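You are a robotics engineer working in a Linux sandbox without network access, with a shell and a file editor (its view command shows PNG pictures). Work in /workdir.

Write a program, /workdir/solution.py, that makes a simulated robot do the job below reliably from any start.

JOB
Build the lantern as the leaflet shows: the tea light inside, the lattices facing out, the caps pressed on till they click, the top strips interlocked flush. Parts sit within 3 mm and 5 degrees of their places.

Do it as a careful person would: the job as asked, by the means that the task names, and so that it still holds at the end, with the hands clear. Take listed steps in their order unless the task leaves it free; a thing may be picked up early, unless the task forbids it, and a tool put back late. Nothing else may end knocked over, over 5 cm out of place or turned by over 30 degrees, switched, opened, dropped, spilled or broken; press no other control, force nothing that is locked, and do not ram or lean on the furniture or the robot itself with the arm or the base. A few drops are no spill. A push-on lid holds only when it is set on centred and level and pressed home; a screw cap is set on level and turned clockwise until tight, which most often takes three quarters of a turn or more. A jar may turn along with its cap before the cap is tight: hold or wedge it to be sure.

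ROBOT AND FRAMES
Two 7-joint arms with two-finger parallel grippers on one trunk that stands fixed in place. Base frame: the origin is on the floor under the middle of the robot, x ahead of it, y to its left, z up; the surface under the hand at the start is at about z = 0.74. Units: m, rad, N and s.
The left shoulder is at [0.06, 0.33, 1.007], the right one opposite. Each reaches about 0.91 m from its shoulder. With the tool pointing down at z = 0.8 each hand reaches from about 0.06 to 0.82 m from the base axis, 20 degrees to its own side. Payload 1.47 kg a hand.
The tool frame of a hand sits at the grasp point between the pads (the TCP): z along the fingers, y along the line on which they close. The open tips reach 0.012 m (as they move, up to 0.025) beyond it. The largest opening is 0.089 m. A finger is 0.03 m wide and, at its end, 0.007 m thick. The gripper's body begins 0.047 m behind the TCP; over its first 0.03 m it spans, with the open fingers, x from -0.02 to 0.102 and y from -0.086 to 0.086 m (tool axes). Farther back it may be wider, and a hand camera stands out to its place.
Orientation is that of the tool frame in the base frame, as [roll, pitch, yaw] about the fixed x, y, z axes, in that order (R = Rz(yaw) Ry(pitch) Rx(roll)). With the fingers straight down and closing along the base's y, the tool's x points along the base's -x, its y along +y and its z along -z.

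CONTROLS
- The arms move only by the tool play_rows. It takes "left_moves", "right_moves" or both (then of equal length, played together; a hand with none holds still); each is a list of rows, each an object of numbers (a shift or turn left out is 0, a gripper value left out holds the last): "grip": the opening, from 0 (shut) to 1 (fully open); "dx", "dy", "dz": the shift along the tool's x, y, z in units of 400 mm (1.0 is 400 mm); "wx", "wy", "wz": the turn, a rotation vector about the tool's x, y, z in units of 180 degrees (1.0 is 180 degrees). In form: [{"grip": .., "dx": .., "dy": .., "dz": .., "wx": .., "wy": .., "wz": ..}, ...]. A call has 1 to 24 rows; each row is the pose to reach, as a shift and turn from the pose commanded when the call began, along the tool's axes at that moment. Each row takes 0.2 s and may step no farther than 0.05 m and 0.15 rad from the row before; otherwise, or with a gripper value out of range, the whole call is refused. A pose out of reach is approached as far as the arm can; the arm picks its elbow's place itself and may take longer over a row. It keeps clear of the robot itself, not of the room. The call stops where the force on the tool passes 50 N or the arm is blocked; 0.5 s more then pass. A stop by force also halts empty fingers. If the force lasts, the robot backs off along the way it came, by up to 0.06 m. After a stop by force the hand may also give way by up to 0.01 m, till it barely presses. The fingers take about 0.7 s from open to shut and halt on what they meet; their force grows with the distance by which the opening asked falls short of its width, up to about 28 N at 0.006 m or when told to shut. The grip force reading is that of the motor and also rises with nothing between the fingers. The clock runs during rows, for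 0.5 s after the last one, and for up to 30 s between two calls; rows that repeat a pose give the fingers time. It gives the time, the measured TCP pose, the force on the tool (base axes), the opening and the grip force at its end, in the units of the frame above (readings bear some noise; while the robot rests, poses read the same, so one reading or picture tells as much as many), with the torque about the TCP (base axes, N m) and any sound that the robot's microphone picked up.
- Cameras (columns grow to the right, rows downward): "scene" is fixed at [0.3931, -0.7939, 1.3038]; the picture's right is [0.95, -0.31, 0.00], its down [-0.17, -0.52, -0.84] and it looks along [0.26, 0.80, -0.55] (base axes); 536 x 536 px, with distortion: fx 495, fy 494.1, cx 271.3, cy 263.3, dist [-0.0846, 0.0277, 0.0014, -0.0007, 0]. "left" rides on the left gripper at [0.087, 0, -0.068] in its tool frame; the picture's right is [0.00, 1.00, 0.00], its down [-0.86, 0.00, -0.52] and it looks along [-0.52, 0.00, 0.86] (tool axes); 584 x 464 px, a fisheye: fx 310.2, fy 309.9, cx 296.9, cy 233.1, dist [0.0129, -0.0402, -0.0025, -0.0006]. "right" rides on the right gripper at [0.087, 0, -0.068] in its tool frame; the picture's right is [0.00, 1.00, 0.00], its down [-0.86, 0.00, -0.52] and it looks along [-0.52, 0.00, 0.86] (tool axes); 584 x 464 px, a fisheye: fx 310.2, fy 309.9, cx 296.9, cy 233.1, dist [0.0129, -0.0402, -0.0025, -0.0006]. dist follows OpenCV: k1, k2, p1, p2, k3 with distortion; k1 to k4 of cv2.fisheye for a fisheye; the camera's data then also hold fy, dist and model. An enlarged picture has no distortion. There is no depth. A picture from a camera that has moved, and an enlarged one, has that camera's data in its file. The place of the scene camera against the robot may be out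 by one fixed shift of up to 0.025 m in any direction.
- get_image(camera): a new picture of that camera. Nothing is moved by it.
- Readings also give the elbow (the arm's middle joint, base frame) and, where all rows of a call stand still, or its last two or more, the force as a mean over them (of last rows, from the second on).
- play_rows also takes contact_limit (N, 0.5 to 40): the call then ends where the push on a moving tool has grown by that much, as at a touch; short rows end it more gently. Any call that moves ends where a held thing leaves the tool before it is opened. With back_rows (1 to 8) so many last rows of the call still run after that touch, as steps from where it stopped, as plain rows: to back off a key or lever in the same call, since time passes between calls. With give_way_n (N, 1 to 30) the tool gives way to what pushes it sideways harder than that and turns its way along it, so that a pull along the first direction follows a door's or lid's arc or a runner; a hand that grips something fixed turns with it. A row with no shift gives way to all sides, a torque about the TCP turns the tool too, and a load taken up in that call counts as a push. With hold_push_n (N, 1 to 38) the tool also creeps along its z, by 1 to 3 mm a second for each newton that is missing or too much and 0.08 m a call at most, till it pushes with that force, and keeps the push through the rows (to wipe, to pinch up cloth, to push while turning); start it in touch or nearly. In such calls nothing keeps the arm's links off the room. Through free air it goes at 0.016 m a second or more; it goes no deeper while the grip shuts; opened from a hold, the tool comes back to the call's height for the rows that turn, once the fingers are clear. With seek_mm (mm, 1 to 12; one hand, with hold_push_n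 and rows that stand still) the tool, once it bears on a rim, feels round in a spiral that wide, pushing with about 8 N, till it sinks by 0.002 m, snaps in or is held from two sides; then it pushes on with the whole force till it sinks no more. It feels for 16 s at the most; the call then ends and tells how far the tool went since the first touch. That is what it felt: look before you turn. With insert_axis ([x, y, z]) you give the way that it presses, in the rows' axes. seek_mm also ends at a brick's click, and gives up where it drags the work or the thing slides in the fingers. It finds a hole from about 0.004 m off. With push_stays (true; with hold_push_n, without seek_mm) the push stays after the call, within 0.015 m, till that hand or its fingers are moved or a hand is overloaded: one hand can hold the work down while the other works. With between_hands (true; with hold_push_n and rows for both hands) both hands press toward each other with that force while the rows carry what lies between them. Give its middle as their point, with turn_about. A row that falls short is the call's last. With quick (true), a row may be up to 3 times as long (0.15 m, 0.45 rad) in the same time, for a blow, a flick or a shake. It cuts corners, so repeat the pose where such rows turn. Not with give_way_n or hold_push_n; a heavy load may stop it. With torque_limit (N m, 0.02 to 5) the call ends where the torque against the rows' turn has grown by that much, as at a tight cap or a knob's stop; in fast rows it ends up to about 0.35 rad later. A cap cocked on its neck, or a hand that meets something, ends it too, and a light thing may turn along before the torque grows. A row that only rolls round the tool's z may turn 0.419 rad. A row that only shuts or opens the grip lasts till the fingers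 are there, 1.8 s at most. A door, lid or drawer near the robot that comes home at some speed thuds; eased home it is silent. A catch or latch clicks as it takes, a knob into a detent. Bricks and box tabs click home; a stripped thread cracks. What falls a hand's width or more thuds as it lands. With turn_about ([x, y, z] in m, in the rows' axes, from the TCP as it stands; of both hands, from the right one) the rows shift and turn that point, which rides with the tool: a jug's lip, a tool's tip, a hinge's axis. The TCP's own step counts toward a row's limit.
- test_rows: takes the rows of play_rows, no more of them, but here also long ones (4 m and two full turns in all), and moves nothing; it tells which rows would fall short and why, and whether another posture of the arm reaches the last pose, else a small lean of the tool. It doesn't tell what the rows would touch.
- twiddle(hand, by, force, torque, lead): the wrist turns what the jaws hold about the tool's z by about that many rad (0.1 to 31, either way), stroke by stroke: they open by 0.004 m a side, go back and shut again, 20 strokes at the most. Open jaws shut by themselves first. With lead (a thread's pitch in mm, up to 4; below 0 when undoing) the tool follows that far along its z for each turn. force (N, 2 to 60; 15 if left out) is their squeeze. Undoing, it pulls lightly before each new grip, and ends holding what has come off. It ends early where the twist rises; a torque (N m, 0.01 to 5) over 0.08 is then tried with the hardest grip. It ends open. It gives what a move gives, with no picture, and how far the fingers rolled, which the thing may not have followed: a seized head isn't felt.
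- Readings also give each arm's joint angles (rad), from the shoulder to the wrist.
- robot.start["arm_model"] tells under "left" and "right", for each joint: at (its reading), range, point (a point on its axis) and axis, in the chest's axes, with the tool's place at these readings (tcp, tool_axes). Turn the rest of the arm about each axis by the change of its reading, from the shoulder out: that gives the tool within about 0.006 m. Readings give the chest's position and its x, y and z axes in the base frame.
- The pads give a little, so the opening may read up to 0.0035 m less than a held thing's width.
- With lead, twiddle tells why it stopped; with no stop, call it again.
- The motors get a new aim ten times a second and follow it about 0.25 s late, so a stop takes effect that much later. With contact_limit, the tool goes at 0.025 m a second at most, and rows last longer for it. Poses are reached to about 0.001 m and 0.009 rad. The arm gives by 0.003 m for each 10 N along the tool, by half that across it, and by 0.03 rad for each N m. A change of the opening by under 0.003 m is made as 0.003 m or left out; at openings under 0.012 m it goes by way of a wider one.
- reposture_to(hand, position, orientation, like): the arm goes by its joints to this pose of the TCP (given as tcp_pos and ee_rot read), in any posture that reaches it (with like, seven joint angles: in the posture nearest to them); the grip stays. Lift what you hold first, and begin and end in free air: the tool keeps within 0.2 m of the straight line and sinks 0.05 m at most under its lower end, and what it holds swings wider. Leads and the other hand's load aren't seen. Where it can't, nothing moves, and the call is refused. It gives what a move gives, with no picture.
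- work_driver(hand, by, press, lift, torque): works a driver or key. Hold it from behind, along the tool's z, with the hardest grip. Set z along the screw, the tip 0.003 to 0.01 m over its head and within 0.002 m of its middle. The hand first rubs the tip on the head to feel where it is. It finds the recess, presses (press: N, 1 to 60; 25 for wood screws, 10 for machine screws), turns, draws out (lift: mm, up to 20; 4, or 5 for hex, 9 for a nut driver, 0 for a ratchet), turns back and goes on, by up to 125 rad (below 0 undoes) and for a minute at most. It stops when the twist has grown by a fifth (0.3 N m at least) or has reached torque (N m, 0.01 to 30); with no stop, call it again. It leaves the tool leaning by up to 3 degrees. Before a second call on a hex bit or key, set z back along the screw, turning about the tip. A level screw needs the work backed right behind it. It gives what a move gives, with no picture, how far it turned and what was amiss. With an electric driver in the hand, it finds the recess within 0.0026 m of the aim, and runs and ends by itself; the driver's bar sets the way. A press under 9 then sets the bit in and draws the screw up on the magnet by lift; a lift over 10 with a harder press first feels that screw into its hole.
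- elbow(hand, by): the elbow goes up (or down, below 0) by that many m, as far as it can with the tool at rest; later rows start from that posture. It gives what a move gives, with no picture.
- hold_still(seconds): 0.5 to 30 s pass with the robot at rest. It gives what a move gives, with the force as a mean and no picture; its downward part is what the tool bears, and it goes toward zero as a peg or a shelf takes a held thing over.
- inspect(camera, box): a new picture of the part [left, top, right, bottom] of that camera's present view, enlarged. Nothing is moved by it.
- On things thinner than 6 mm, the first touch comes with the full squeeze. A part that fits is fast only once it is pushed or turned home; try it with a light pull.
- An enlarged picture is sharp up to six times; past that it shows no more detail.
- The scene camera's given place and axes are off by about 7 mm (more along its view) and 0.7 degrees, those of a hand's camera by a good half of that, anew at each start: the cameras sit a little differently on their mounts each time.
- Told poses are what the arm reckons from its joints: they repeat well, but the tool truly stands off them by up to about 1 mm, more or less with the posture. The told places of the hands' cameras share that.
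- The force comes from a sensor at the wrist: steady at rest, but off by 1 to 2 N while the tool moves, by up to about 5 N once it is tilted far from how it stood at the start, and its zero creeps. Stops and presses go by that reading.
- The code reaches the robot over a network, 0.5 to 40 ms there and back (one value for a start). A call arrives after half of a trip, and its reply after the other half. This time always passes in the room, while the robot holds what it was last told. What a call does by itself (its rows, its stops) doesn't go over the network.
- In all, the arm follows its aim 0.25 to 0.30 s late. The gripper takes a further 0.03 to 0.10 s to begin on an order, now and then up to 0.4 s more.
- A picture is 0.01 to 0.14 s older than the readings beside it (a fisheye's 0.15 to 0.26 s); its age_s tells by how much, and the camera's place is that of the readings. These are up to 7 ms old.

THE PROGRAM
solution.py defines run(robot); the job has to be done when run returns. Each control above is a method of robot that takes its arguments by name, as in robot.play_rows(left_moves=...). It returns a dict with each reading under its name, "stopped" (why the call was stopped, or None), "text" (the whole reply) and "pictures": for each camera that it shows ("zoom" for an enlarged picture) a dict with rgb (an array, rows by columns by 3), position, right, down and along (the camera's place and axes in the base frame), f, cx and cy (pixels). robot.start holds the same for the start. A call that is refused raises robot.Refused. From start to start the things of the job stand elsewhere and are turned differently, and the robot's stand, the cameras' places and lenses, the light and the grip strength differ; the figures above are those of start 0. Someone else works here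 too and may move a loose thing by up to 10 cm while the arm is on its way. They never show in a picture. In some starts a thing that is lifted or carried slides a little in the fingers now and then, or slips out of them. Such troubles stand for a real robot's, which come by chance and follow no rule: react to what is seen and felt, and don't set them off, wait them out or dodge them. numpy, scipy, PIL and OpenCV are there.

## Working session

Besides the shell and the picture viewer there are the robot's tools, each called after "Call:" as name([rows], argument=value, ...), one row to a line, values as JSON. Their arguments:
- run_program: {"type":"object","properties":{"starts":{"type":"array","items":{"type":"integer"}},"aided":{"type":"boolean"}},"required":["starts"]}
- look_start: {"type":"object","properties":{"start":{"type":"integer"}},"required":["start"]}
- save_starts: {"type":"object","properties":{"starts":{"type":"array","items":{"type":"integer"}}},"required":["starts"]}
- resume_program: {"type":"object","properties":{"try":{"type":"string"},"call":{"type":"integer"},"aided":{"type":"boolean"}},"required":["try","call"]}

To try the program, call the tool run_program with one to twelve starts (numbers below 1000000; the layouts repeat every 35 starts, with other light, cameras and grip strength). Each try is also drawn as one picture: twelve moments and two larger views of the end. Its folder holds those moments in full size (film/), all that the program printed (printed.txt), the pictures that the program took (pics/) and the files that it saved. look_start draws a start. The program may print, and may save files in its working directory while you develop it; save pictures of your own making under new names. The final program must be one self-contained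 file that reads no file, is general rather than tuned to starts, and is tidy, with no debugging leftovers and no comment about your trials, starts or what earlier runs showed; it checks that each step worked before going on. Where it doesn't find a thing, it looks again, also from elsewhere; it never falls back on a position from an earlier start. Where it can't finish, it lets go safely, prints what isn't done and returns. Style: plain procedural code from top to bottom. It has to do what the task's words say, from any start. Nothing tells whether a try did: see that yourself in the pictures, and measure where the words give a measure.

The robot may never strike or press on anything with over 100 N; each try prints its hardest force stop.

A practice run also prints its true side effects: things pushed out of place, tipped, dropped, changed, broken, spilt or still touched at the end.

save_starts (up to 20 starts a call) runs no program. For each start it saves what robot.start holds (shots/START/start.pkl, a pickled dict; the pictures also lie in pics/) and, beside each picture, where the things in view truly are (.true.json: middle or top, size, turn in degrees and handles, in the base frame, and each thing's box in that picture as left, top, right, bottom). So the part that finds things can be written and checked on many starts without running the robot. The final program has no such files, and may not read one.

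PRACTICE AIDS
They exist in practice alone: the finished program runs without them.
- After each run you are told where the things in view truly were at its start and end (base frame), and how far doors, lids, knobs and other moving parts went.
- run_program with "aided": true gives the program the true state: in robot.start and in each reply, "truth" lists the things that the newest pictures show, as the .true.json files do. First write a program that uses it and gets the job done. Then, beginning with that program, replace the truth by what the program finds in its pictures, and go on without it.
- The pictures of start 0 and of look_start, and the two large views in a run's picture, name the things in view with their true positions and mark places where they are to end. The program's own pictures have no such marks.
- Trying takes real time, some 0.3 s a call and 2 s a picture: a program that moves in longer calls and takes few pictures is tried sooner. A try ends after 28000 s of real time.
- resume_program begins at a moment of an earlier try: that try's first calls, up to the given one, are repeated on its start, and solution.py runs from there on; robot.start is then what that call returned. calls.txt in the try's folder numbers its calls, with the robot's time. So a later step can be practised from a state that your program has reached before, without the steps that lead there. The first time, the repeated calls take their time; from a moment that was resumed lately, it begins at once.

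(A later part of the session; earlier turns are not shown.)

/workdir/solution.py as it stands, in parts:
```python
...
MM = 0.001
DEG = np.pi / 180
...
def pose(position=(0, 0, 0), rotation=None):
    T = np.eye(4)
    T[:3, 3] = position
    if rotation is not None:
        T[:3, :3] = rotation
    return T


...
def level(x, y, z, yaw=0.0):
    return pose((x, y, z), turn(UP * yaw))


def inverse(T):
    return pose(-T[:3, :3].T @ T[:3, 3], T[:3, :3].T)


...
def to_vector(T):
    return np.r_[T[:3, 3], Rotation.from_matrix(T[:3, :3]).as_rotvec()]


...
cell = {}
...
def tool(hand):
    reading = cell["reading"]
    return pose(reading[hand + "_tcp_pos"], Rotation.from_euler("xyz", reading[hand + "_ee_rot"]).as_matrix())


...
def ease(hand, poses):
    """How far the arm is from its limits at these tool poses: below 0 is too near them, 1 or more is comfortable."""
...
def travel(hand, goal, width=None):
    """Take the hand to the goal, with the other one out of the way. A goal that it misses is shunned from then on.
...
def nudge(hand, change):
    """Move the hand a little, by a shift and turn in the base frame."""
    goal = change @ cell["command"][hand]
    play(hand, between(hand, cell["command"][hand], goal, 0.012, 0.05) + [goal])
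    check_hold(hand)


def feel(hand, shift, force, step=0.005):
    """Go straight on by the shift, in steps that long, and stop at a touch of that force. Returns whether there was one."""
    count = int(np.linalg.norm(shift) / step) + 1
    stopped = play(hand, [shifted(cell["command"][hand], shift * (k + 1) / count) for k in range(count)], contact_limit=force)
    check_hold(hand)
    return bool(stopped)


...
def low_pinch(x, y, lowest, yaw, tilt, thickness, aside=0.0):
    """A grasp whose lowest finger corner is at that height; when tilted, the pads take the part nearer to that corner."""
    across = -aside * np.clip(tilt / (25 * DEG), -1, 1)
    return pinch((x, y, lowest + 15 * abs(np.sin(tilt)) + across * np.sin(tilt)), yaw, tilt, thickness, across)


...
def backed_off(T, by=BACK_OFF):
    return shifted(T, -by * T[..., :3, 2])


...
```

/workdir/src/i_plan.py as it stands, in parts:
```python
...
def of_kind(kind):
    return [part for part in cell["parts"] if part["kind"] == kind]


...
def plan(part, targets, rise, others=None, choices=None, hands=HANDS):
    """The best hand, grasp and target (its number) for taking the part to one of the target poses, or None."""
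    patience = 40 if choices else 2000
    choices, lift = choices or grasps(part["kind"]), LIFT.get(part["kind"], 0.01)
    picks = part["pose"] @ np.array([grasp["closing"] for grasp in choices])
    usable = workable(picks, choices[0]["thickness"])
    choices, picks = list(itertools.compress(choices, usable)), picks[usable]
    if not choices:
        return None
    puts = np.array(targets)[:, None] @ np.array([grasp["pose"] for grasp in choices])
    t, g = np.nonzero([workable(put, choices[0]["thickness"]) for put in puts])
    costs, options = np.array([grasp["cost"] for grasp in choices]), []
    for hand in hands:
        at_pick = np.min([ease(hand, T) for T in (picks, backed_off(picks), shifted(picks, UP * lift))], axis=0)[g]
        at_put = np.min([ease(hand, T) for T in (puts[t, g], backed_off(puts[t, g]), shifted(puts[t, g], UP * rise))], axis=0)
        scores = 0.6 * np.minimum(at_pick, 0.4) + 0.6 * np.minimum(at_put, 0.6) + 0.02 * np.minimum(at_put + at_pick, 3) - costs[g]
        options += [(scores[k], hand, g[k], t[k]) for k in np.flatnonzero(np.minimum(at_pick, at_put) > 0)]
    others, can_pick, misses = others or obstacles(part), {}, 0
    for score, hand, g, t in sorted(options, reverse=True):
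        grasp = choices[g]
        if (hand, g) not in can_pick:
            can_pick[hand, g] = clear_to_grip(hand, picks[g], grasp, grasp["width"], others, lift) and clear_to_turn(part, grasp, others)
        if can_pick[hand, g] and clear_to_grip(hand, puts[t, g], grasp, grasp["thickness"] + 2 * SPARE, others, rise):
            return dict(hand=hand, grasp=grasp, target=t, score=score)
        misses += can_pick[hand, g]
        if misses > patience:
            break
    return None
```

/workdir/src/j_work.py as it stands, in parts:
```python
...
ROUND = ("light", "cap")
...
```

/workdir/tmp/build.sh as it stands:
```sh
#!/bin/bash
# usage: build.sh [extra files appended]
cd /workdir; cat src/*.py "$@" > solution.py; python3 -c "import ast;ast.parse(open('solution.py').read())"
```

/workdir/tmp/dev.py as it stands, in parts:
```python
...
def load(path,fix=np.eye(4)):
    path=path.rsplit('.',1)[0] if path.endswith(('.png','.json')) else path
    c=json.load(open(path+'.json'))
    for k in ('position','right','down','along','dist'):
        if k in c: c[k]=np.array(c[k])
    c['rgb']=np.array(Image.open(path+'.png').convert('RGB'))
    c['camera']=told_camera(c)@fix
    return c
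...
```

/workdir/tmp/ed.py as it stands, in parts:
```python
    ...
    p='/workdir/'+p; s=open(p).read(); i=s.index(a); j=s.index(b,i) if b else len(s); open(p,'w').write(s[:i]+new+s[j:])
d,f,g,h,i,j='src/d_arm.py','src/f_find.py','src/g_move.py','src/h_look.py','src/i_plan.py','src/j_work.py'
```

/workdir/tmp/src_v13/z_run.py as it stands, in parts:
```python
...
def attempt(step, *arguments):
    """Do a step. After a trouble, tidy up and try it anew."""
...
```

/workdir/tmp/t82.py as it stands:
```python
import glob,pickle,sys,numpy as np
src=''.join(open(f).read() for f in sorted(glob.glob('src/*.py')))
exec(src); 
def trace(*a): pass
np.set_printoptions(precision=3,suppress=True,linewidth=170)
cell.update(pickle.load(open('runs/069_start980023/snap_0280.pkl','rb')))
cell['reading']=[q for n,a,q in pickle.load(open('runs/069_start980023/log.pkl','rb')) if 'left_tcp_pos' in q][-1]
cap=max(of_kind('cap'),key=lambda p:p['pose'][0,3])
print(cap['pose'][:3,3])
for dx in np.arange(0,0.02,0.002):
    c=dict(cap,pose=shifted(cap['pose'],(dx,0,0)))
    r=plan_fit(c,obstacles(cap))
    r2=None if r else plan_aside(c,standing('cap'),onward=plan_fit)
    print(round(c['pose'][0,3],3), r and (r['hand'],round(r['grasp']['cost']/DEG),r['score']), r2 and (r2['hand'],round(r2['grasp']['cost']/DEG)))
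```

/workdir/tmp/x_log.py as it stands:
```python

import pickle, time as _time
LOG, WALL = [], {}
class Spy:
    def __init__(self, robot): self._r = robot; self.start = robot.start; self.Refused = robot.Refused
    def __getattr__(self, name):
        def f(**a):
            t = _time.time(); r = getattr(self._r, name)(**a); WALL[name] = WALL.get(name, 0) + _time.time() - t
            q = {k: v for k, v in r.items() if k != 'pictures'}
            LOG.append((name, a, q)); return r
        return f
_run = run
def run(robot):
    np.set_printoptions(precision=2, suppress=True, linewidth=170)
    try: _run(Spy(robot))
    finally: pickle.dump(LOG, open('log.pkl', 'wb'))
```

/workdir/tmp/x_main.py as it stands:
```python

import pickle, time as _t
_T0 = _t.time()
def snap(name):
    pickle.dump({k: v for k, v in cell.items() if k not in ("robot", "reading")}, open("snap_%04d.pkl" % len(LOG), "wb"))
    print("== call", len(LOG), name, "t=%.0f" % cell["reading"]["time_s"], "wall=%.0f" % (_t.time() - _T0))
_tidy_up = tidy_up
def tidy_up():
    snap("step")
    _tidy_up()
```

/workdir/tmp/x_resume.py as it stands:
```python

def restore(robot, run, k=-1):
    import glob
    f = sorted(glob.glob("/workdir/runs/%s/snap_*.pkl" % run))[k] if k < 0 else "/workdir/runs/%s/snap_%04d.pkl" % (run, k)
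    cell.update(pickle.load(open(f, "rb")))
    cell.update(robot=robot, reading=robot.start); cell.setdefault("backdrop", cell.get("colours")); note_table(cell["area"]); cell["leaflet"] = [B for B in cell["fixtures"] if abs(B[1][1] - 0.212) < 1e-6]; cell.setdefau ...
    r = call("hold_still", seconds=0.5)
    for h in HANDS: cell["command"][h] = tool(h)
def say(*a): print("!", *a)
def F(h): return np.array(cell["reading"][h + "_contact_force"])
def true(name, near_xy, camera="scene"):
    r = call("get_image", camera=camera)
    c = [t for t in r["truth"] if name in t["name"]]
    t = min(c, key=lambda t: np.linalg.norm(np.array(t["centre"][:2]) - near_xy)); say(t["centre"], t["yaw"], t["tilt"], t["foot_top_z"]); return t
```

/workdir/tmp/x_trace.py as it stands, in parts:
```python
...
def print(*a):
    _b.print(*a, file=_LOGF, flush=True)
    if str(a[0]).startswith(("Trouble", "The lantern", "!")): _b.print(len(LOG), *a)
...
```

```bash
cd /workdir && cat > tmp/r2.py <<'E'

def run(robot):
    restore(robot, "069_start980023", 280)
    sh = cell["shoulder"]["right"]
    for tilt, dyaw in ((45, -15), (50, -15), (45, 0), (50, 15), (55, 30)):
        for radius in (0.862, 0.870, 0.876, 0.882, 0.888):
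            bearing = 0.24
            at = level(sh[0] + radius * np.cos(bearing), sh[1] + radius * np.sin(bearing), cell["table"] + 0.001)
            T = at @ low_pinch(0, 0, 3, np.pi + bearing + dyaw * DEG, tilt * DEG, 20, 13)["pose"]
            try:
                if radius == 0.862: travel("right", backed_off(T), 0.034)
                else: nudge("right", backed_off(T) @ inverse(cell["command"]["right"]))
                m0 = to_vector(inverse(backed_off(T)) @ tool("right")) / ([MM] * 3 + [DEG] * 3)
                stop = feel("right", 0.04 * T[:3, 2], 5)
                say(tilt, dyaw, radius, ease("right", np.array([T, backed_off(T)])).round(2), stop, ((tool("right")[:3, 3] - T[:3, 3]) * 1000).round(1),
                    (to_vector(inverse(T) @ tool("right"))[3:] / DEG).round(1), m0.round(1), cell["reading"]["right_joint angles"][3:6])
                nudge("right", pose(-0.04 * T[:3, 2]))
            except Trouble as t: say(t)
E
bash tmp/build.sh tmp/x_main.py tmp/x_trace.py tmp/x_resume.py tmp/r2.py tmp/x_log.py; sed -i 's/^def run(robot):\n    np.set/XX/' solution.py; tail -5 solution.py
```

```text
_run = run
def run(robot):
    np.set_printoptions(precision=2, suppress=True, linewidth=170)
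    try: _run(Spy(robot))
    finally: pickle.dump(LOG, open('log.pkl', 'wb'))
```

Call:
resume_program(try="069_start980023", call=280)

```text
start 980023: the program ran to its end; ended at 695 s after 91 calls; force stops 0; side effects: none; picture: runs/070_start980023/film.png
truly, at the start (base frame, m): lantern base middle [0.759, 0.208, 0.751], turned 103.0 degrees; battery tea light middle [0.483, 0.218, 0.76], turned 150.0 degrees; grooved post middle [0.57, 0.08, 0.826], turned -180.0 degrees; lattice panel middle [0.58, 0.43, 0.806], turned -90.0 degrees; notched strip middle [0.6, -0.22, 0.748], turned -171.0 degrees; grooved post middle [0.635, 0.08, 0.826], turned 90.0 degrees; lattice panel middle [0.64, 0.43, 0.806], turned -90.0 degrees; notched strip middle [0.561, 0.292, 0.748], turned 151.0 degrees; grooved post middle [0.7, 0.08, 0.826], turned 90.0 degrees; lattice panel middle [0.7, 0.43, 0.806], turned -90.0 degrees; notched strip middle [0.662, -0.044, 0.748], turned -61.0 degrees; grooved post middle [0.765, 0.08, 0.826], turned -180.0 degrees; lattice panel middle [0.76, 0.43, 0.806], turned -90.0 degrees; notched strip middle [0.736, -0.064, 0.748], turned -99.0 degrees; lantern top frame middle [0.726, 0.606, 0.747], turned 5.0 degrees; cherry cap middle [0.573, 0.213, 0.749], turned -176.0 degrees
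truly, at the end (base frame, m): lantern base middle [0.622, 0.255, 0.751], turned 112.0 degrees; battery tea light middle [0.623, 0.255, 0.776], turned 142.0 degrees; grooved post middle [0.551, 0.285, 0.83], turned -68.0 degrees; lattice panel middle [0.643, 0.204, 0.824], turned 22.0 degrees; notched strip middle [0.6, -0.22, 0.748], turned -171.0 degrees; grooved post middle [0.652, 0.327, 0.83], turned -158.0 degrees; lattice panel middle [0.673, 0.276, 0.824], turned 112.0 degrees; notched strip middle [0.54, -0.048, 0.748], turned -135.0 degrees; grooved post middle [0.592, 0.183, 0.83], turned 22.0 degrees; lattice panel middle [0.572, 0.235, 0.824], turned -68.0 degrees; notched strip middle [0.662, -0.044, 0.748], turned -61.0 degrees; grooved post middle [0.694, 0.225, 0.83], turned 112.0 degrees; lattice panel middle [0.601, 0.306, 0.824], turned -157.0 degrees; notched strip middle [0.736, -0.064, 0.748], turned -99.0 degrees; lantern top frame middle [0.623, 0.255, 0.894], turned -68.0 degrees; cherry cap middle [0.54, -0.11, 0.749], turned 154.0 degrees
0.459, -0.063, 0.442]
23 ! 50 -15 0.862 [-0.06 -0.34] False [-0.8 -0.7 -1.1] [-0.2 -0.2  0.1] [-1.1  1.3  0.4 -0.2 -0.2  0.1] [0.876, -0.024, 0.131]
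26 ! 50 -15 0.87 [ 0.05 -0.27] False [-0.3 -0.8 -0.4] [ 0.2 -0.1 -0.2] [-0.9 -0.1  0.1 -0.2 -0.2  0.1] [0.761, -0.024, 0.178]
29 ! 50 -15 0.876 [-0.05 -0.2 ] False [-0.5  0.2 -1. ] [ 0.1 -0.2 -0.1] [-0.9 -0.1  0.2  0.2 -0.2 -0.2] [0.625, -0.023, 0.243]
32 ! 50 -15 0.882 [-0.15 -0.14] False [-2.1 -1.4 -0.8] [-0.2 -0.1 -0.1] [-1.4  0.3  0.5  0.2 -0.2 -0.3] [0.422, 0.127, 0.34]
35 ! 50 -15 0.888 [-0.24 -0.06] False [-7.6 -0.4  4.4] [-0.1 -0.1 -0.2] [-1.6  0.  -0.5 -0.1 -0.1 -0.2] [0.473, 0.063, 0.325]
41 ! 45 0 0.862 [ 0.11 -0.19] False [-0.  -0.   0.3] [0.2 0.2 0. ] [0.  0.7 0.  0.1 0.2 0. ] [0.82, -0.087, 0.187]
44 ! 45 0 0.87 [-0.02 -0.11] False [-0.5 -0.4  0.8] [0.1 0.2 0.1] [-0.2 -0.2 -0.4  0.2  0.1  0. ] [0.693, -0.082, 0.25]
47 ! 45 0 0.876 [-0.11 -0.04] False [-1.  -0.2 -0.5] [0.2 0.1 0. ] [-0.1 -0.  -0.3  0.2  0.2  0. ] [0.515, -0.077, 0.332]
50 ! 45 0 0.882 [-0.21  0.03] False [-4.9 -1.2  3.4] [0.2 0.1 0. ] [-0.  -0.2 -0.3  0.2  0.2  0. ] [0.36, -0.073, 0.41]
53 ! 45 0 0.888 [-0.31  0.12] False [-10.3  -2.7   6.8] [0.1 0.1 0. ] [-1.1 -0.4 -6.5  0.2  0.2  0. ] [0.391, -0.012, 0.4]
59 ! 50 15 0.862 [-0.06 -0.34] False [-2.5  3.6  0.8] [0.3 0.  0.4] [-0.6 -3.9 -0.8  0.2  0.   0.4] [0.794, 1.012, 0.262]
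62 ! 50 15 0.87 [ 0.05 -0.27] False [-1.2  2.3  1. ] [ 0.3  0.  -0.3] [-0.8 -2.3 -0.3  0.3 -0.1 -0.3] [0.667, 0.997, 0.321]
65 ! 50 15 0.876 [-0.05 -0.2 ] False [-2.   2.1 -0.1] [ 0.3 -0.1 -0.3] [-0.3 -1.7  0.1  0.3 -0.1 -0.3] [0.553, 0.939, 0.36]
68 ! 50 15 0.882 [-0.15 -0.14] False [-2.9  0.4 -0.4] [ 0.1 -0.1 -0. ] [-0.6 -2.2 -0.4  0.3 -0.1 -0.3] [0.344, 0.323, 0.384]
71 ! 50 15 0.888 [-0.24 -0.06] False [-7.6 -1.   4.7] [ 0.3 -0.1 -0.1] [-0.5 -1.9 -0.2  0.2 -0.1 -0.1] [0.354, 0.288, 0.386]
78 ! 55 30 0.862 [0.05 0.11] False [ 0.9 -1.2 -0.3] [-0.2  0.1 -0.1] [ 0.5  1.9  0.  -0.2  0.1 -0.1] [0.721, 0.497, 0.354]
81 ! 55 30 0.87 [-0.08  0.2 ] False [ 0.5  0.8 -0. ] [-0.1  0.  -0.1] [-0.3 -0.   0.4 -0.2  0.1 -0.1] [0.525, 0.454, 0.435]
84 ! 55 30 0.876 [-0.18  0.27] False [-3.4 -2.1  2.5] [ 0.1 -0.1 -0.1] [-0.1 -0.1  0.7 -0.1  0.1 -0. ] [0.384, 0.18, 0.497]
87 ! 55 30 0.882 [-0.27  0.23] False [-8.1 -5.3  4.7] [ 0.   0.  -0.1] [-0.5 -0.9 -4.2  0.2  0.  -0.1] [0.4, 0.147, 0.49]
90 ! 55 30 0.888 [-0.37  0.13] False [-13.2  -8.8   7.8] [ 0.1  0.  -0.1] [ -1.4  -2.  -10.3   0.1  -0.1  -0.1] [0.389, 0.124, 0.501]
```

```bash
cd /workdir && python - <<'E'
p='src/i_plan.py'; s=open(p).read()
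old='''        options += [(scores[k], hand, g[k], t[k]) for k in np.flatnonzero(np.minimum(at_pick, at_put) > 0)]
'''
new='''        options += [(scores[k] - (at_pick[k] < 0), hand, g[k], t[k]) for k in np.flatnonzero(np.minimum(at_pick + strain, at_put) > 0)]
'''
assert old in s; s=s.replace(old,new)
old='''    patience = 40 if choices else 2000
'''
new='''    patience = 40 if choices else 2000
    strain = 0.09 * (part["kind"] in ROUND)  # For these the arm may, as a last resort, go a little nearer to its limits.
'''
assert old in s; s=s.replace(old,new)
open(p,'w').write(s)
E
python tmp/t82.py
cat > tmp/r2.py <<'E'

def run(robot):
    restore(robot, "069_start980023", 280)
    attempt(fit_next, "cap")
    say([(p["pose"][:3, 3].round(3).tolist(), "seat" in p) for p in of_kind("cap")])
E
bash tmp/build.sh tmp/x_main.py tmp/x_trace.py tmp/x_resume.py tmp/r2.py tmp/x_log.py
```

```text
[ 0.874 -0.046  0.741]
0.874 ('right', 50, np.float64(-0.4748179295773492)) None
0.876 ('right', 45, np.float64(-1.4298947421000772)) None
0.878 ('right', 45, np.float64(-1.4232214306307212)) None
0.88 ('right', 45, np.float64(-1.4176619673859097)) None
0.882 ('right', 45, np.float64(-1.437080211826537)) None
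0.884 ('right', 45, np.float64(-1.4509357742045852)) None
0.886 ('right', 45, np.float64(-1.4574958574682324)) None
0.888 ('right', 50, np.float64(-1.5425114180742194)) None
0.89 None None
0.892 None None
```

Call:
resume_program(try="069_start980023", call=280)

```text
start 980023: the program ran to its end; ended at 534 s after 18 calls; force stops 0; side effects: none; picture: runs/071_start980023/film.png
truly, at the start (base frame, m): lantern base middle [0.759, 0.208, 0.751], turned 103.0 degrees; battery tea light middle [0.483, 0.218, 0.76], turned 150.0 degrees; grooved post middle [0.57, 0.08, 0.826], turned -180.0 degrees; lattice panel middle [0.58, 0.43, 0.806], turned -90.0 degrees; notched strip middle [0.6, -0.22, 0.748], turned -171.0 degrees; grooved post middle [0.635, 0.08, 0.826], turned 90.0 degrees; lattice panel middle [0.64, 0.43, 0.806], turned -90.0 degrees; notched strip middle [0.561, 0.292, 0.748], turned 151.0 degrees; grooved post middle [0.7, 0.08, 0.826], turned 90.0 degrees; lattice panel middle [0.7, 0.43, 0.806], turned -90.0 degrees; notched strip middle [0.662, -0.044, 0.748], turned -61.0 degrees; grooved post middle [0.765, 0.08, 0.826], turned -180.0 degrees; lattice panel middle [0.76, 0.43, 0.806], turned -90.0 degrees; notched strip middle [0.736, -0.064, 0.748], turned -99.0 degrees; lantern top frame middle [0.726, 0.606, 0.747], turned 5.0 degrees; cherry cap middle [0.573, 0.213, 0.749], turned -176.0 degrees
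truly, at the end (base frame, m): lantern base middle [0.622, 0.255, 0.751], turned 112.0 degrees; battery tea light middle [0.623, 0.255, 0.776], turned 142.0 degrees; grooved post middle [0.551, 0.285, 0.83], turned -68.0 degrees; lattice panel middle [0.643, 0.204, 0.824], turned 22.0 degrees; notched strip middle [0.6, -0.22, 0.748], turned -171.0 degrees; grooved post middle [0.652, 0.327, 0.83], turned -158.0 degrees; lattice panel middle [0.673, 0.276, 0.824], turned 112.0 degrees; notched strip middle [0.54, -0.048, 0.748], turned -135.0 degrees; grooved post middle [0.592, 0.183, 0.83], turned 22.0 degrees; lattice panel middle [0.572, 0.235, 0.824], turned -68.0 degrees; notched strip middle [0.662, -0.044, 0.748], turned -61.0 degrees; grooved post middle [0.694, 0.225, 0.83], turned 112.0 degrees; lattice panel middle [0.601, 0.306, 0.824], turned -157.0 degrees; notched strip middle [0.736, -0.064, 0.748], turned -99.0 degrees; lantern top frame middle [0.622, 0.255, 0.894], turned -68.0 degrees; cherry cap middle [0.54, -0.11, 0.749], turned 154.0 degrees
18 ! [([0.593, 0.182, 0.902], True), ([0.52, 0.032, 0.741], False), ([0.5, -0.029, 0.741], False), ([0.541, -0.11, 0.741], False)]
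```

```bash
cd /workdir && cat runs/071_start980023/trace.txt | cut -c1-170; python - <<'E'
import pickle
L=pickle.load(open('runs/071_start980023/log.pkl','rb'))
for k,(n,a,q) in enumerate(L[:12]):
    print(k,n,q.get('right_tcp_pos'),q.get('right_ee_rot'),q.get('right_width'),q.get('right_contact_force'),q.get('right_joint angles'))
E
cat > tmp/r2.py <<'E'

def run(robot):
    restore(robot, "069_start980023", 352)
    attempt(fit_next, "cap")
    say([(p["pose"][:3, 3].round(3).tolist(), "seat" in p) for p in of_kind("cap")])
E
bash tmp/build.sh tmp/x_main.py tmp/x_trace.py tmp/x_resume.py tmp/r2.py tmp/x_log.py
```

```text
== call 1 step t=505 wall=1
    #1 cap m=1.00 [ 0.67 -1.89  1.53 -0.07  0.08 -0.  ]
  width 0.0197 [-1.0, -0.9, -0.6] 28.1
cap right 0
    #2 lantern m=0.94 [ 0.37 -0.37 -0.77 -0.06  0.02 -0.02]
    #2 lantern m=0.97 [-0.02 -0.    0.05 -0.01 -0.01  0.03]
    #2 cap m=1.00 [ 1.05  0.82 -0.92 -0.03  0.05 -0.03]
  align [-0.47 -0.08 -5.67 -2.04  1.38  0.  ]
  down 3 4.0 [-1.3, 0.4, 0.3]
    #3 lantern m=0.94 [-0.42  0.97  0.51 -0.    0.06  0.17]
    #3 lantern m=0.97 [ 0.22  0.21 -0.85 -0.01  0.06 -0.05]
    #3 cap m=0.98 [-0.02 -0.12  3.48 -0.1   0.26  0.  ]
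  seat 0.98 [-0.02 -0.12  3.48 -0.1   0.26  0.  ]
! [([0.593, 0.182, 0.902], True), ([0.52, 0.032, 0.741], False), ([0.5, -0.029, 0.741], False), ([0.541, -0.11, 0.741], False)]
0 hold_still [0.3308, -0.6002, 1.1204] [-3.14, 0.005, -0.698] 0.0887 [-0.5, -0.3, -0.5] [-0.731, -0.304, -0.044, 1.909, -0.012, 1.539, -0.073]
1 play_rows [0.331, -0.5999, 1.1204] [-3.14, 0.005, -0.698] 0.0887 [-0.7, 0.1, -0.7] [-0.731, -0.304, -0.044, 1.909, -0.012, 1.539, -0.073]
2 play_rows [0.8442, -0.0754, 0.7962] [-3.141, -0.869, 0.786] 0.0339 [-1.0, -0.9, -1.3] [0.014, 1.21, 0.487, 1.072, 0.44, 0.23, -1.148]
3 play_rows [0.8444, -0.0757, 0.797] [3.14, -0.871, 0.786] 0.0339 [-1.3, -0.9, -0.6] [0.012, 1.208, 0.487, 1.073, 0.44, 0.23, -1.148]
4 inspect None None None None None
5 play_rows [0.851, -0.072, 0.7907] [3.142, -0.871, 0.786] 0.0339 [-1.5, -0.9, -1.1] [0.04, 1.253, 0.469, 0.997, 0.428, 0.255, -1.129]
6 play_rows [0.8672, -0.0559, 0.7726] [3.14, -0.871, 0.786] 0.0339 [-1.0, -1.1, -0.4] [0.138, 1.424, 0.412, 0.698, 0.382, 0.358, -1.049]
7 play_rows [0.8672, -0.0558, 0.7725] [3.14, -0.871, 0.786] 0.0197 [-1.0, -0.9, -0.6] [0.138, 1.424, 0.412, 0.698, 0.382, 0.358, -1.049]
8 play_rows [0.8674, -0.0555, 0.7823] [3.138, -0.871, 0.787] 0.0197 [-1.3, -0.7, -0.9] [0.133, 1.393, 0.408, 0.728, 0.384, 0.356, -1.042]
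9 play_rows [0.5944, 0.1706, 0.9557] [-3.14, -0.873, 1.696] 0.0197 [-1.6, 0.4, -0.8] [0.079, 0.834, 0.761, 1.36, 0.37, 0.74, -1.391]
10 inspect None None None None None
11 play_rows [0.5946, 0.1702, 0.9526] [-3.138, -0.873, 1.695] 0.0197 [-1.1, 0.8, -0.8] [0.077, 0.838, 0.761, 1.363, 0.37, 0.735, -1.395]
```

Call:
resume_program(try="069_start980023", call=352)

```text
start 980023: the program ran to its end; ended at 727 s after 18 calls; force stops 0; side effects: none; picture: runs/072_start980023/film.png
truly, at the start (base frame, m): lantern base middle [0.759, 0.208, 0.751], turned 103.0 degrees; battery tea light middle [0.483, 0.218, 0.76], turned 150.0 degrees; grooved post middle [0.57, 0.08, 0.826], turned -180.0 degrees; lattice panel middle [0.58, 0.43, 0.806], turned -90.0 degrees; notched strip middle [0.6, -0.22, 0.748], turned -171.0 degrees; grooved post middle [0.635, 0.08, 0.826], turned 90.0 degrees; lattice panel middle [0.64, 0.43, 0.806], turned -90.0 degrees; notched strip middle [0.561, 0.292, 0.748], turned 151.0 degrees; grooved post middle [0.7, 0.08, 0.826], turned 90.0 degrees; lattice panel middle [0.7, 0.43, 0.806], turned -90.0 degrees; notched strip middle [0.662, -0.044, 0.748], turned -61.0 degrees; grooved post middle [0.765, 0.08, 0.826], turned -180.0 degrees; lattice panel middle [0.76, 0.43, 0.806], turned -90.0 degrees; notched strip middle [0.736, -0.064, 0.748], turned -99.0 degrees; lantern top frame middle [0.726, 0.606, 0.747], turned 5.0 degrees; cherry cap middle [0.573, 0.213, 0.749], turned -176.0 degrees
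truly, at the end (base frame, m): lantern base middle [0.622, 0.255, 0.751], turned 112.0 degrees; battery tea light middle [0.623, 0.255, 0.776], turned 142.0 degrees; grooved post middle [0.551, 0.285, 0.83], turned -68.0 degrees; lattice panel middle [0.643, 0.204, 0.824], turned 22.0 degrees; notched strip middle [0.6, -0.22, 0.748], turned -171.0 degrees; grooved post middle [0.652, 0.327, 0.83], turned -158.0 degrees; lattice panel middle [0.673, 0.276, 0.824], turned 112.0 degrees; notched strip middle [0.54, -0.048, 0.748], turned -135.0 degrees; grooved post middle [0.592, 0.183, 0.83], turned 22.0 degrees; lattice panel middle [0.572, 0.235, 0.824], turned -68.0 degrees; notched strip middle [0.662, -0.044, 0.748], turned -61.0 degrees; grooved post middle [0.694, 0.225, 0.83], turned 112.0 degrees; lattice panel middle [0.601, 0.306, 0.824], turned -157.0 degrees; notched strip middle [0.736, -0.064, 0.748], turned -99.0 degrees; lantern top frame middle [0.622, 0.255, 0.894], turned -68.0 degrees; cherry cap middle [0.55, 0.286, 0.912], turned 88.0 degrees
18 ! [([0.889, -0.048, 0.741], False), ([0.593, 0.181, 0.902], True), ([0.5, -0.029, 0.741], False), ([0.551, 0.283, 0.902], True)]
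```

```bash
cd /workdir && sed -i 's/strain = 0.09 \*/strain = 0.11 */' src/i_plan.py && python tmp/t82.py | tail -4 && python tmp/final.py && cp solution.py tmp/final_073.py && cp -r src tmp/src_v14 && nproc && sed -n 1,30p tmp/msum.py && (timeout 500 python tmp/mock.py src 23,25,4,34, > tmp/m_a.txt 2>&1; python tmp/msum.py tmp/m_a.txt | tail -8)
```

```text
0.886 ('right', 45, np.float64(-1.4574958574682324)) None
0.888 ('right', 50, np.float64(-1.5425114180742194)) None
0.89 None None
0.892 None None
2533 lines; longest 169
2
import sys,re,collections
L=[l.rstrip() for f in sys.argv[1:] for l in open(f) if re.match(r'\d+ L',l)]
print(len(L),'runs;',sum(' FAIL ' in l for l in L),'fail')
for l in L:
    notes=[n for n in l.split(' | ')[1:] if n.strip() and 'is not where it was' not in n]
    odd=[n for n in notes if not n.startswith('moved')]
    if odd:
        c=collections.Counter(notes); print(' '.join(l.split()[:3]),' | '.join(n+(' x%d'%k if k>1 else '') for n,k in c.items())[:330])
4 runs; 0 fail
```

```bash
cd /workdir && cat tmp/m_a.txt | cut -c1-200; grep -n "trace\|print(" solution.py; python -m pyflakes solution.py 2>/dev/null | head; ls runs | sed 's/.*start//' | sort -n | uniq | awk '$1>=17500 && $1<130000' | tr '\n' ' '
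```

```text
23 L23 ok rows 2217 calls 294 cpu 7 | moved base [0.76  0.208] [0.666 0.242] | Trouble: the lantern is not where it was @ base
25 L25 ok rows 2198 calls 271 cpu 5 | 
4 L4 ok rows 2187 calls 273 cpu 5 | moved cap [ 0.507 -0.109] [ 0.574 -0.101] | Trouble: the cap is not where it was @ cap
34 L2 ok rows 2126 calls 264 cpu 5 | moved light [0.629 0.199] [0.58  0.218] | Trouble: the light is not where it was @ light
616:def match_footprint(occupied, footprint):
636:def take_footprint(occupied, name, least):
638:    score, T = match_footprint(occupied, FOOTPRINTS[name])
674:    found = {name: take_footprint(occupied, name, 0.55) for name in ("leaflet", "panel rack", "base", "frame", "post rack")}
685:        parts += [(kind, take_footprint(occupied, kind, 0.62)) for _ in range(count)]
2077:            print("Trouble:", trouble)
2122:    T = take_footprint(occupied, "base", 0.55)
2493:            print("Trouble:", trouble)
2518:        print("Trouble:", trouble)
2526:        print("The lantern is built.")
2528:        print("The lantern is not finished:", trouble)
2529:        print("Not fitted:", ", ".join(kind for kind in SINK if free_places(kind)) or "nothing")
2530:        print("Caps not pressed home:", 4 - sum(cap.get("clicked", False) for cap in of_kind("cap")))
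35012 70000 105013 
```

Call:
run_program(starts=[17523,17525,17534,17504,17516,17521,17513,17502,17505,17511,17531,17526])

```text
start 17523: the program ran to its end; ended at 1011 s after 545 calls; force stops 0; side effects: none; picture: runs/073_start17523/film.png
truly, at the start (base frame, m): lantern base middle [0.759, 0.208, 0.751], turned 103.0 degrees; battery tea light middle [0.483, 0.217, 0.76], turned 150.0 degrees; grooved post middle [0.57, 0.08, 0.826], turned 180.0 degrees; lattice panel middle [0.58, 0.43, 0.806], turned -90.0 degrees; notched strip middle [0.6, -0.22, 0.748], turned -171.0 degrees; grooved post middle [0.635, 0.08, 0.826], turned 90.0 degrees; lattice panel middle [0.64, 0.43, 0.806], turned -90.0 degrees; notched strip middle [0.561, 0.291, 0.748], turned 151.0 degrees; grooved post middle [0.7, 0.08, 0.826], turned 90.0 degrees; lattice panel middle [0.7, 0.43, 0.806], turned -90.0 degrees; notched strip middle [0.662, -0.044, 0.748], turned -61.0 degrees; grooved post middle [0.765, 0.08, 0.826], turned 180.0 degrees; lattice panel middle [0.76, 0.43, 0.806], turned -90.0 degrees; notched strip middle [0.736, -0.065, 0.748], turned -100.0 degrees; lantern top frame middle [0.726, 0.605, 0.747], turned 5.0 degrees; cherry cap middle [0.573, 0.213, 0.749], turned -176.0 degrees
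truly, at the end (base frame, m): lantern base middle [0.622, 0.243, 0.751], turned 113.0 degrees; battery tea light middle [0.623, 0.243, 0.776], turned 142.0 degrees; grooved post middle [0.551, 0.272, 0.83], turned -67.0 degrees; lattice panel middle [0.644, 0.192, 0.824], turned 23.0 degrees; notched strip middle [0.642, 0.251, 0.901], turned 113.0 degrees; grooved post middle [0.652, 0.315, 0.83], turned -157.0 degrees; lattice panel middle [0.674, 0.264, 0.824], turned 113.0 degrees; notched strip middle [0.604, 0.234, 0.901], turned 113.0 degrees; grooved post middle [0.593, 0.17, 0.83], turned 23.0 degrees; lattice panel middle [0.572, 0.221, 0.824], turned -67.0 degrees; notched strip middle [0.615, 0.262, 0.901], turned 23.0 degrees; grooved post middle [0.695, 0.213, 0.83], turned 113.0 degrees; lattice panel middle [0.601, 0.294, 0.824], turned -157.0 degrees; notched strip middle [0.631, 0.223, 0.901], turned -157.0 degrees; lantern top frame middle [0.623, 0.242, 0.894], turned -67.0 degrees; cherry cap middle [0.551, 0.272, 0.911], turned 79.0 degrees
Trouble: the cap is not in the fingers
The lantern is built.

start 17525: the program ran to its end; ended at 817 s after 457 calls; force stops 0; side effects: none; picture: runs/073_start17525/film.png
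truly, at the start (base frame, m): 
truly, at the end (base frame, m): lantern base middle [0.56, 0.076, 0.751], turned -178.0 degrees; battery tea light middle [0.561, 0.077, 0.776], turned -26.0 degrees; grooved post middle [0.614, 0.133, 0.83], turned -178.0 degrees; lattice panel middle [0.615, 0.078, 0.824], turned 92.0 degrees; notched strip middle [0.54, 0.076, 0.901], turned -88.0 degrees; grooved post middle [0.508, 0.019, 0.83], turned 2.0 degrees; lattice panel middle [0.563, 0.021, 0.824], turned 2.0 degrees; notched strip middle [0.582, 0.077, 0.901], turned -88.0 degrees; grooved post middle [0.618, 0.023, 0.83], turned 92.0 degrees; lattice panel middle [0.559, 0.131, 0.824], turned -178.0 degrees; notched strip middle [0.56, 0.098, 0.901], turned -178.0 degrees; grooved post middle [0.504, 0.129, 0.83], turned -88.0 degrees; lattice panel middle [0.505, 0.074, 0.824], turned -88.0 degrees; notched strip middle [0.561, 0.055, 0.901], turned -178.0 degrees; lantern top frame middle [0.561, 0.076, 0.894], turned -178.0 degrees; cherry cap middle [0.508, 0.019, 0.911], turned -20.0 degrees
The lantern is built.

start 17534: the program ran to its end; ended at 799 s after 459 calls; force stops 0; side effects: none; picture: runs/073_start17534/film.png
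truly, at the start (base frame, m): 
truly, at the end (base frame, m): lantern base middle [0.579, 0.126, 0.751], turned -48.0 degrees; battery tea light middle [0.58, 0.125, 0.776], turned 32.0 degrees; grooved post middle [0.584, 0.204, 0.83], turned -139.0 degrees; lattice panel middle [0.616, 0.085, 0.824], turned 42.0 degrees; notched strip middle [0.594, 0.11, 0.901], turned -139.0 degrees; grooved post middle [0.657, 0.121, 0.83], turned 132.0 degrees; lattice panel middle [0.621, 0.162, 0.824], turned 132.0 degrees; notched strip middle [0.566, 0.142, 0.901], turned -139.0 degrees; grooved post middle [0.575, 0.048, 0.83], turned 42.0 degrees; lattice panel middle [0.543, 0.167, 0.824], turned -138.0 degrees; notched strip middle [0.596, 0.139, 0.901], turned 131.0 degrees; grooved post middle [0.502, 0.131, 0.83], turned -48.0 degrees; lattice panel middle [0.539, 0.09, 0.824], turned -48.0 degrees; notched strip middle [0.564, 0.112, 0.901], turned -48.0 degrees; lantern top frame middle [0.58, 0.126, 0.894], turned -139.0 degrees; cherry cap middle [0.584, 0.204, 0.911], turned -38.0 degrees
The lantern is built.

start 17504: the program ran to its end; ended at 782 s after 459 calls; force stops 0; side effects: none; picture: runs/073_start17504/film.png
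truly, at the start (base frame, m): 
truly, at the end (base frame, m): lantern base middle [0.516, 0.12, 0.751], turned 71.0 degrees; battery tea light middle [0.517, 0.12, 0.776], turned 133.0 degrees; grooved post middle [0.587, 0.153, 0.83], turned 160.0 degrees; lattice panel middle [0.535, 0.171, 0.824], turned 161.0 degrees; notched strip middle [0.524, 0.14, 0.901], turned -19.0 degrees; grooved post middle [0.446, 0.086, 0.83], turned -20.0 degrees; lattice panel middle [0.568, 0.102, 0.824], turned 71.0 degrees; notched strip middle [0.51, 0.1, 0.901], turned -19.0 degrees; grooved post middle [0.55, 0.05, 0.83], turned 71.0 degrees; lattice panel middle [0.464, 0.139, 0.824], turned -110.0 degrees; notched strip middle [0.497, 0.127, 0.901], turned -109.0 degrees; grooved post middle [0.483, 0.19, 0.83], turned -109.0 degrees; lattice panel middle [0.499, 0.068, 0.824], turned -20.0 degrees; notched strip middle [0.537, 0.114, 0.901], turned -110.0 degrees; lantern top frame middle [0.517, 0.12, 0.894], turned 161.0 degrees; cherry cap middle [0.55, 0.05, 0.911], turned 170.0 degrees
The lantern is built.

start 17516: the program ran to its end; ended at 912 s after 502 calls; force stops 0; side effects: none; picture: runs/073_start17516/film.png
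truly, at the start (base frame, m): 
truly, at the end (base frame, m): lantern base middle [0.504, 0.15, 0.751], turned -91.0 degrees; battery tea light middle [0.503, 0.15, 0.776], turned -36.0 degrees; grooved post middle [0.45, 0.205, 0.83], turned -91.0 degrees; lattice panel middle [0.505, 0.204, 0.824], turned 179.0 degrees; notched strip middle [0.504, 0.129, 0.901], turned 179.0 degrees; grooved post middle [0.56, 0.204, 0.83], turned 179.0 degrees; lattice panel middle [0.504, 0.095, 0.824], turned -1.0 degrees; notched strip middle [0.505, 0.171, 0.901], turned -1.0 degrees; grooved post middle [0.448, 0.095, 0.83], turned -1.0 degrees; lattice panel middle [0.448, 0.15, 0.824], turned -91.0 degrees; notched strip middle [0.525, 0.15, 0.901], turned -91.0 degrees; grooved post middle [0.558, 0.094, 0.83], turned 89.0 degrees; lattice panel middle [0.559, 0.148, 0.824], turned 89.0 degrees; notched strip middle [0.483, 0.15, 0.901], turned -91.0 degrees; lantern top frame middle [0.504, 0.15, 0.894], turned -1.0 degrees; cherry cap middle [0.45, 0.205, 0.911], turned 32.0 degrees
Trouble: the cap is not where it was
The lantern is built.

start 17521: the program ran to its end; ended at 747 s after 436 calls; force stops 0; side effects: none; picture: runs/073_start17521/film.png
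truly, at the start (base frame, m): 
truly, at the end (base frame, m): lantern base middle [0.543, 0.031, 0.751], turned 116.0 degrees; battery tea light middle [0.544, 0.031, 0.776], turned -151.0 degrees; grooved post middle [0.568, 0.105, 0.83], turned -154.0 degrees; lattice panel middle [0.593, 0.055, 0.824], turned 116.0 degrees; notched strip middle [0.562, 0.041, 0.901], turned -63.0 degrees; grooved post middle [0.617, 0.007, 0.83], turned 117.0 degrees; lattice panel middle [0.568, -0.018, 0.824], turned 26.0 degrees; notched strip middle [0.524, 0.022, 0.901], turned -63.0 degrees; grooved post middle [0.519, -0.043, 0.83], turned 27.0 degrees; lattice panel middle [0.494, 0.006, 0.824], turned -64.0 degrees; notched strip middle [0.534, 0.05, 0.901], turned -153.0 degrees; grooved post middle [0.47, 0.056, 0.83], turned -63.0 degrees; lattice panel middle [0.518, 0.081, 0.824], turned -153.0 degrees; notched strip middle [0.553, 0.013, 0.901], turned 27.0 degrees; lantern top frame middle [0.543, 0.031, 0.894], turned 117.0 degrees; cherry cap middle [0.47, 0.056, 0.911], turned 105.0 degrees
The lantern is built.

start 17513: the program ran to its end; ended at 705 s after 414 calls; force stops 0; side effects: none; picture: runs/073_start17513/film.png
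truly, at the start (base frame, m): 
truly, at the end (base frame, m): lantern base middle [0.509, 0.125, 0.751], turned -50.0 degrees; battery tea light middle [0.509, 0.125, 0.776], turned 111.0 degrees; grooved post middle [0.516, 0.202, 0.83], turned -140.0 degrees; lattice panel middle [0.552, 0.16, 0.824], turned 130.0 degrees; notched strip middle [0.493, 0.112, 0.901], turned -50.0 degrees; grooved post middle [0.502, 0.047, 0.83], turned 40.0 degrees; lattice panel middle [0.474, 0.167, 0.824], turned -140.0 degrees; notched strip middle [0.525, 0.138, 0.901], turned -50.0 degrees; grooved post middle [0.587, 0.118, 0.83], turned 130.0 degrees; lattice panel middle [0.544, 0.083, 0.824], turned 40.0 degrees; notched strip middle [0.523, 0.109, 0.901], turned 40.0 degrees; grooved post middle [0.432, 0.132, 0.83], turned -51.0 degrees; lattice panel middle [0.467, 0.089, 0.824], turned -50.0 degrees; notched strip middle [0.496, 0.141, 0.901], turned -140.0 degrees; lantern top frame middle [0.509, 0.125, 0.894], turned -50.0 degrees; cherry cap middle [0.432, 0.132, 0.911], turned -78.0 degrees
The lantern is built.

start 17502: the program ran to its end; ended at 1272 s after 623 calls; force stops 0; side effects: none; picture: runs/073_start17502/film.png
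truly, at the start (base frame, m): 
truly, at the end (base frame, m): lantern base middle [0.457, 0.177, 0.751], turned -89.0 degrees; battery tea light middle [0.457, 0.176, 0.776], turned -78.0 degrees; grooved post middle [0.401, 0.23, 0.83], turned -88.0 degrees; lattice panel middle [0.512, 0.178, 0.824], turned 91.0 degrees; notched strip middle [0.436, 0.176, 0.901], turned -89.0 degrees; grooved post middle [0.511, 0.233, 0.83], turned -178.0 degrees; lattice panel middle [0.457, 0.231, 0.824], turned -179.0 degrees; notched strip middle [0.478, 0.177, 0.901], turned 91.0 degrees; grooved post middle [0.404, 0.12, 0.83], turned 1.0 degrees; lattice panel middle [0.459, 0.122, 0.824], turned 2.0 degrees; notched strip middle [0.457, 0.197, 0.901], turned 1.0 degrees; grooved post middle [0.514, 0.123, 0.83], turned 91.0 degrees; lattice panel middle [0.402, 0.175, 0.824], turned -89.0 degrees; notched strip middle [0.458, 0.156, 0.901], turned 1.0 degrees; lantern top frame middle [0.458, 0.176, 0.894], turned -89.0 degrees; cherry cap middle [0.404, 0.12, 0.911], turned 123.0 degrees
Trouble: the lower strip is not in the fingers
Trouble: the upper strip is not in the fingers
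The lantern is built.

start 17505: the program ran to its end; ended at 956 s after 503 calls; force stops 0; side effects: none; picture: runs/073_start17505/film.png
truly, at the start (base frame, m): 
truly, at the end (base frame, m): lantern base middle [0.553, 0.068, 0.751], turned -105.0 degrees; battery tea light middle [0.554, 0.069, 0.776], turned -159.0 degrees; grooved post middle [0.621, 0.107, 0.83], turned 165.0 degrees; lattice panel middle [0.607, 0.053, 0.824], turned 75.0 degrees; notched strip middle [0.534, 0.074, 0.901], turned 75.0 degrees; grooved post middle [0.592, 0.0, 0.83], turned 75.0 degrees; lattice panel middle [0.568, 0.121, 0.824], turned 165.0 degrees; notched strip middle [0.574, 0.063, 0.901], turned 75.0 degrees; grooved post middle [0.486, 0.03, 0.83], turned -15.0 degrees; lattice panel middle [0.539, 0.015, 0.824], turned -15.0 degrees; notched strip middle [0.559, 0.089, 0.901], turned 165.0 degrees; grooved post middle [0.515, 0.136, 0.83], turned -106.0 degrees; lattice panel middle [0.5, 0.083, 0.824], turned -106.0 degrees; notched strip middle [0.549, 0.048, 0.901], turned 165.0 degrees; lantern top frame middle [0.554, 0.068, 0.894], turned 165.0 degrees; cherry cap middle [0.621, 0.107, 0.911], turned -118.0 degrees
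Trouble: the cap is not where it was
The lantern is built.

start 17511: the program ran to its end; ended at 923 s after 378 calls; force stops 1, the hardest at 50 N; side effects: none; picture: runs/073_start17511/film.png
truly, at the start (base frame, m): 
truly, at the end (base frame, m): 
Trouble: the post does not sit in the fingers as it should
Trouble: the post is not where it was
Trouble: the panel is not where it was
Trouble: the fingers get no hold of the panel
Trouble: the fingers get no hold of the panel
Trouble: the fingers get no hold of the panel
Trouble: the fingers get no hold of the panel
The lantern is not finished: gave up on fit next
Not fitted: panel, frame, cap, lower strip, upper strip
Caps not pressed home: 4

start 17531: the program ran to its end; ended at 762 s after 431 calls; force stops 0; side effects: none; picture: runs/073_start17531/film.png
truly, at the start (base frame, m): 
truly, at the end (base frame, m): lantern base middle [0.559, 0.069, 0.751], turned 97.0 degrees; battery tea light middle [0.559, 0.069, 0.776], turned 111.0 degrees; grooved post middle [0.607, 0.13, 0.83], turned -173.0 degrees; lattice panel middle [0.613, 0.075, 0.824], turned 97.0 degrees; notched strip middle [0.539, 0.066, 0.901], turned -83.0 degrees; grooved post middle [0.62, 0.021, 0.83], turned 97.0 degrees; lattice panel middle [0.566, 0.014, 0.824], turned 7.0 degrees; notched strip middle [0.58, 0.071, 0.901], turned -83.0 degrees; grooved post middle [0.511, 0.007, 0.83], turned 7.0 degrees; lattice panel middle [0.552, 0.123, 0.824], turned -173.0 degrees; notched strip middle [0.557, 0.09, 0.901], turned 7.0 degrees; grooved post middle [0.497, 0.116, 0.83], turned -83.0 degrees; lattice panel middle [0.504, 0.061, 0.824], turned -83.0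 degrees; notched strip middle [0.562, 0.048, 0.901], turned -173.0 degrees; lantern top frame middle [0.559, 0.069, 0.894], turned -83.0 degrees; cherry cap middle [0.607, 0.13, 0.911], turned -106.0 degrees
The lantern is built.

start 17526: the program ran to its end; ended at 840 s after 461 calls; force stops 0; side effects: none; picture: runs/073_start17526/film.png
truly, at the start (base frame, m): 
truly, at the end (base frame, m): lantern base middle [0.624, 0.25, 0.751], turned -82.0 degrees; battery tea light middle [0.624, 0.251, 0.776], turned 70.0 degrees; grooved post middle [0.561, 0.296, 0.83], turned -82.0 degrees; lattice panel middle [0.679, 0.258, 0.824], turned 98.0 degrees; notched strip middle [0.645, 0.253, 0.901], turned 99.0 degrees; grooved post middle [0.686, 0.204, 0.83], turned 98.0 degrees; lattice panel middle [0.632, 0.196, 0.824], turned 9.0 degrees; notched strip middle [0.604, 0.247, 0.901], turned -81.0 degrees; grooved post middle [0.578, 0.187, 0.83], turned 8.0 degrees; lattice panel middle [0.616, 0.305, 0.824], turned -171.0 degrees; notched strip middle [0.628, 0.229, 0.901], turned 8.0 degrees; grooved post middle [0.67, 0.313, 0.83], turned -172.0 degrees; lattice panel middle [0.569, 0.242, 0.824], turned -82.0 degrees; notched strip middle [0.621, 0.27, 0.901], turned 8.0 degrees; lantern top frame middle [0.624, 0.25, 0.894], turned -171.0 degrees; cherry cap middle [0.67, 0.313, 0.911], turned 45.0 degrees
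Trouble: the light is not where it was
Trouble: the post does not sit in its place
The lantern is built.
```

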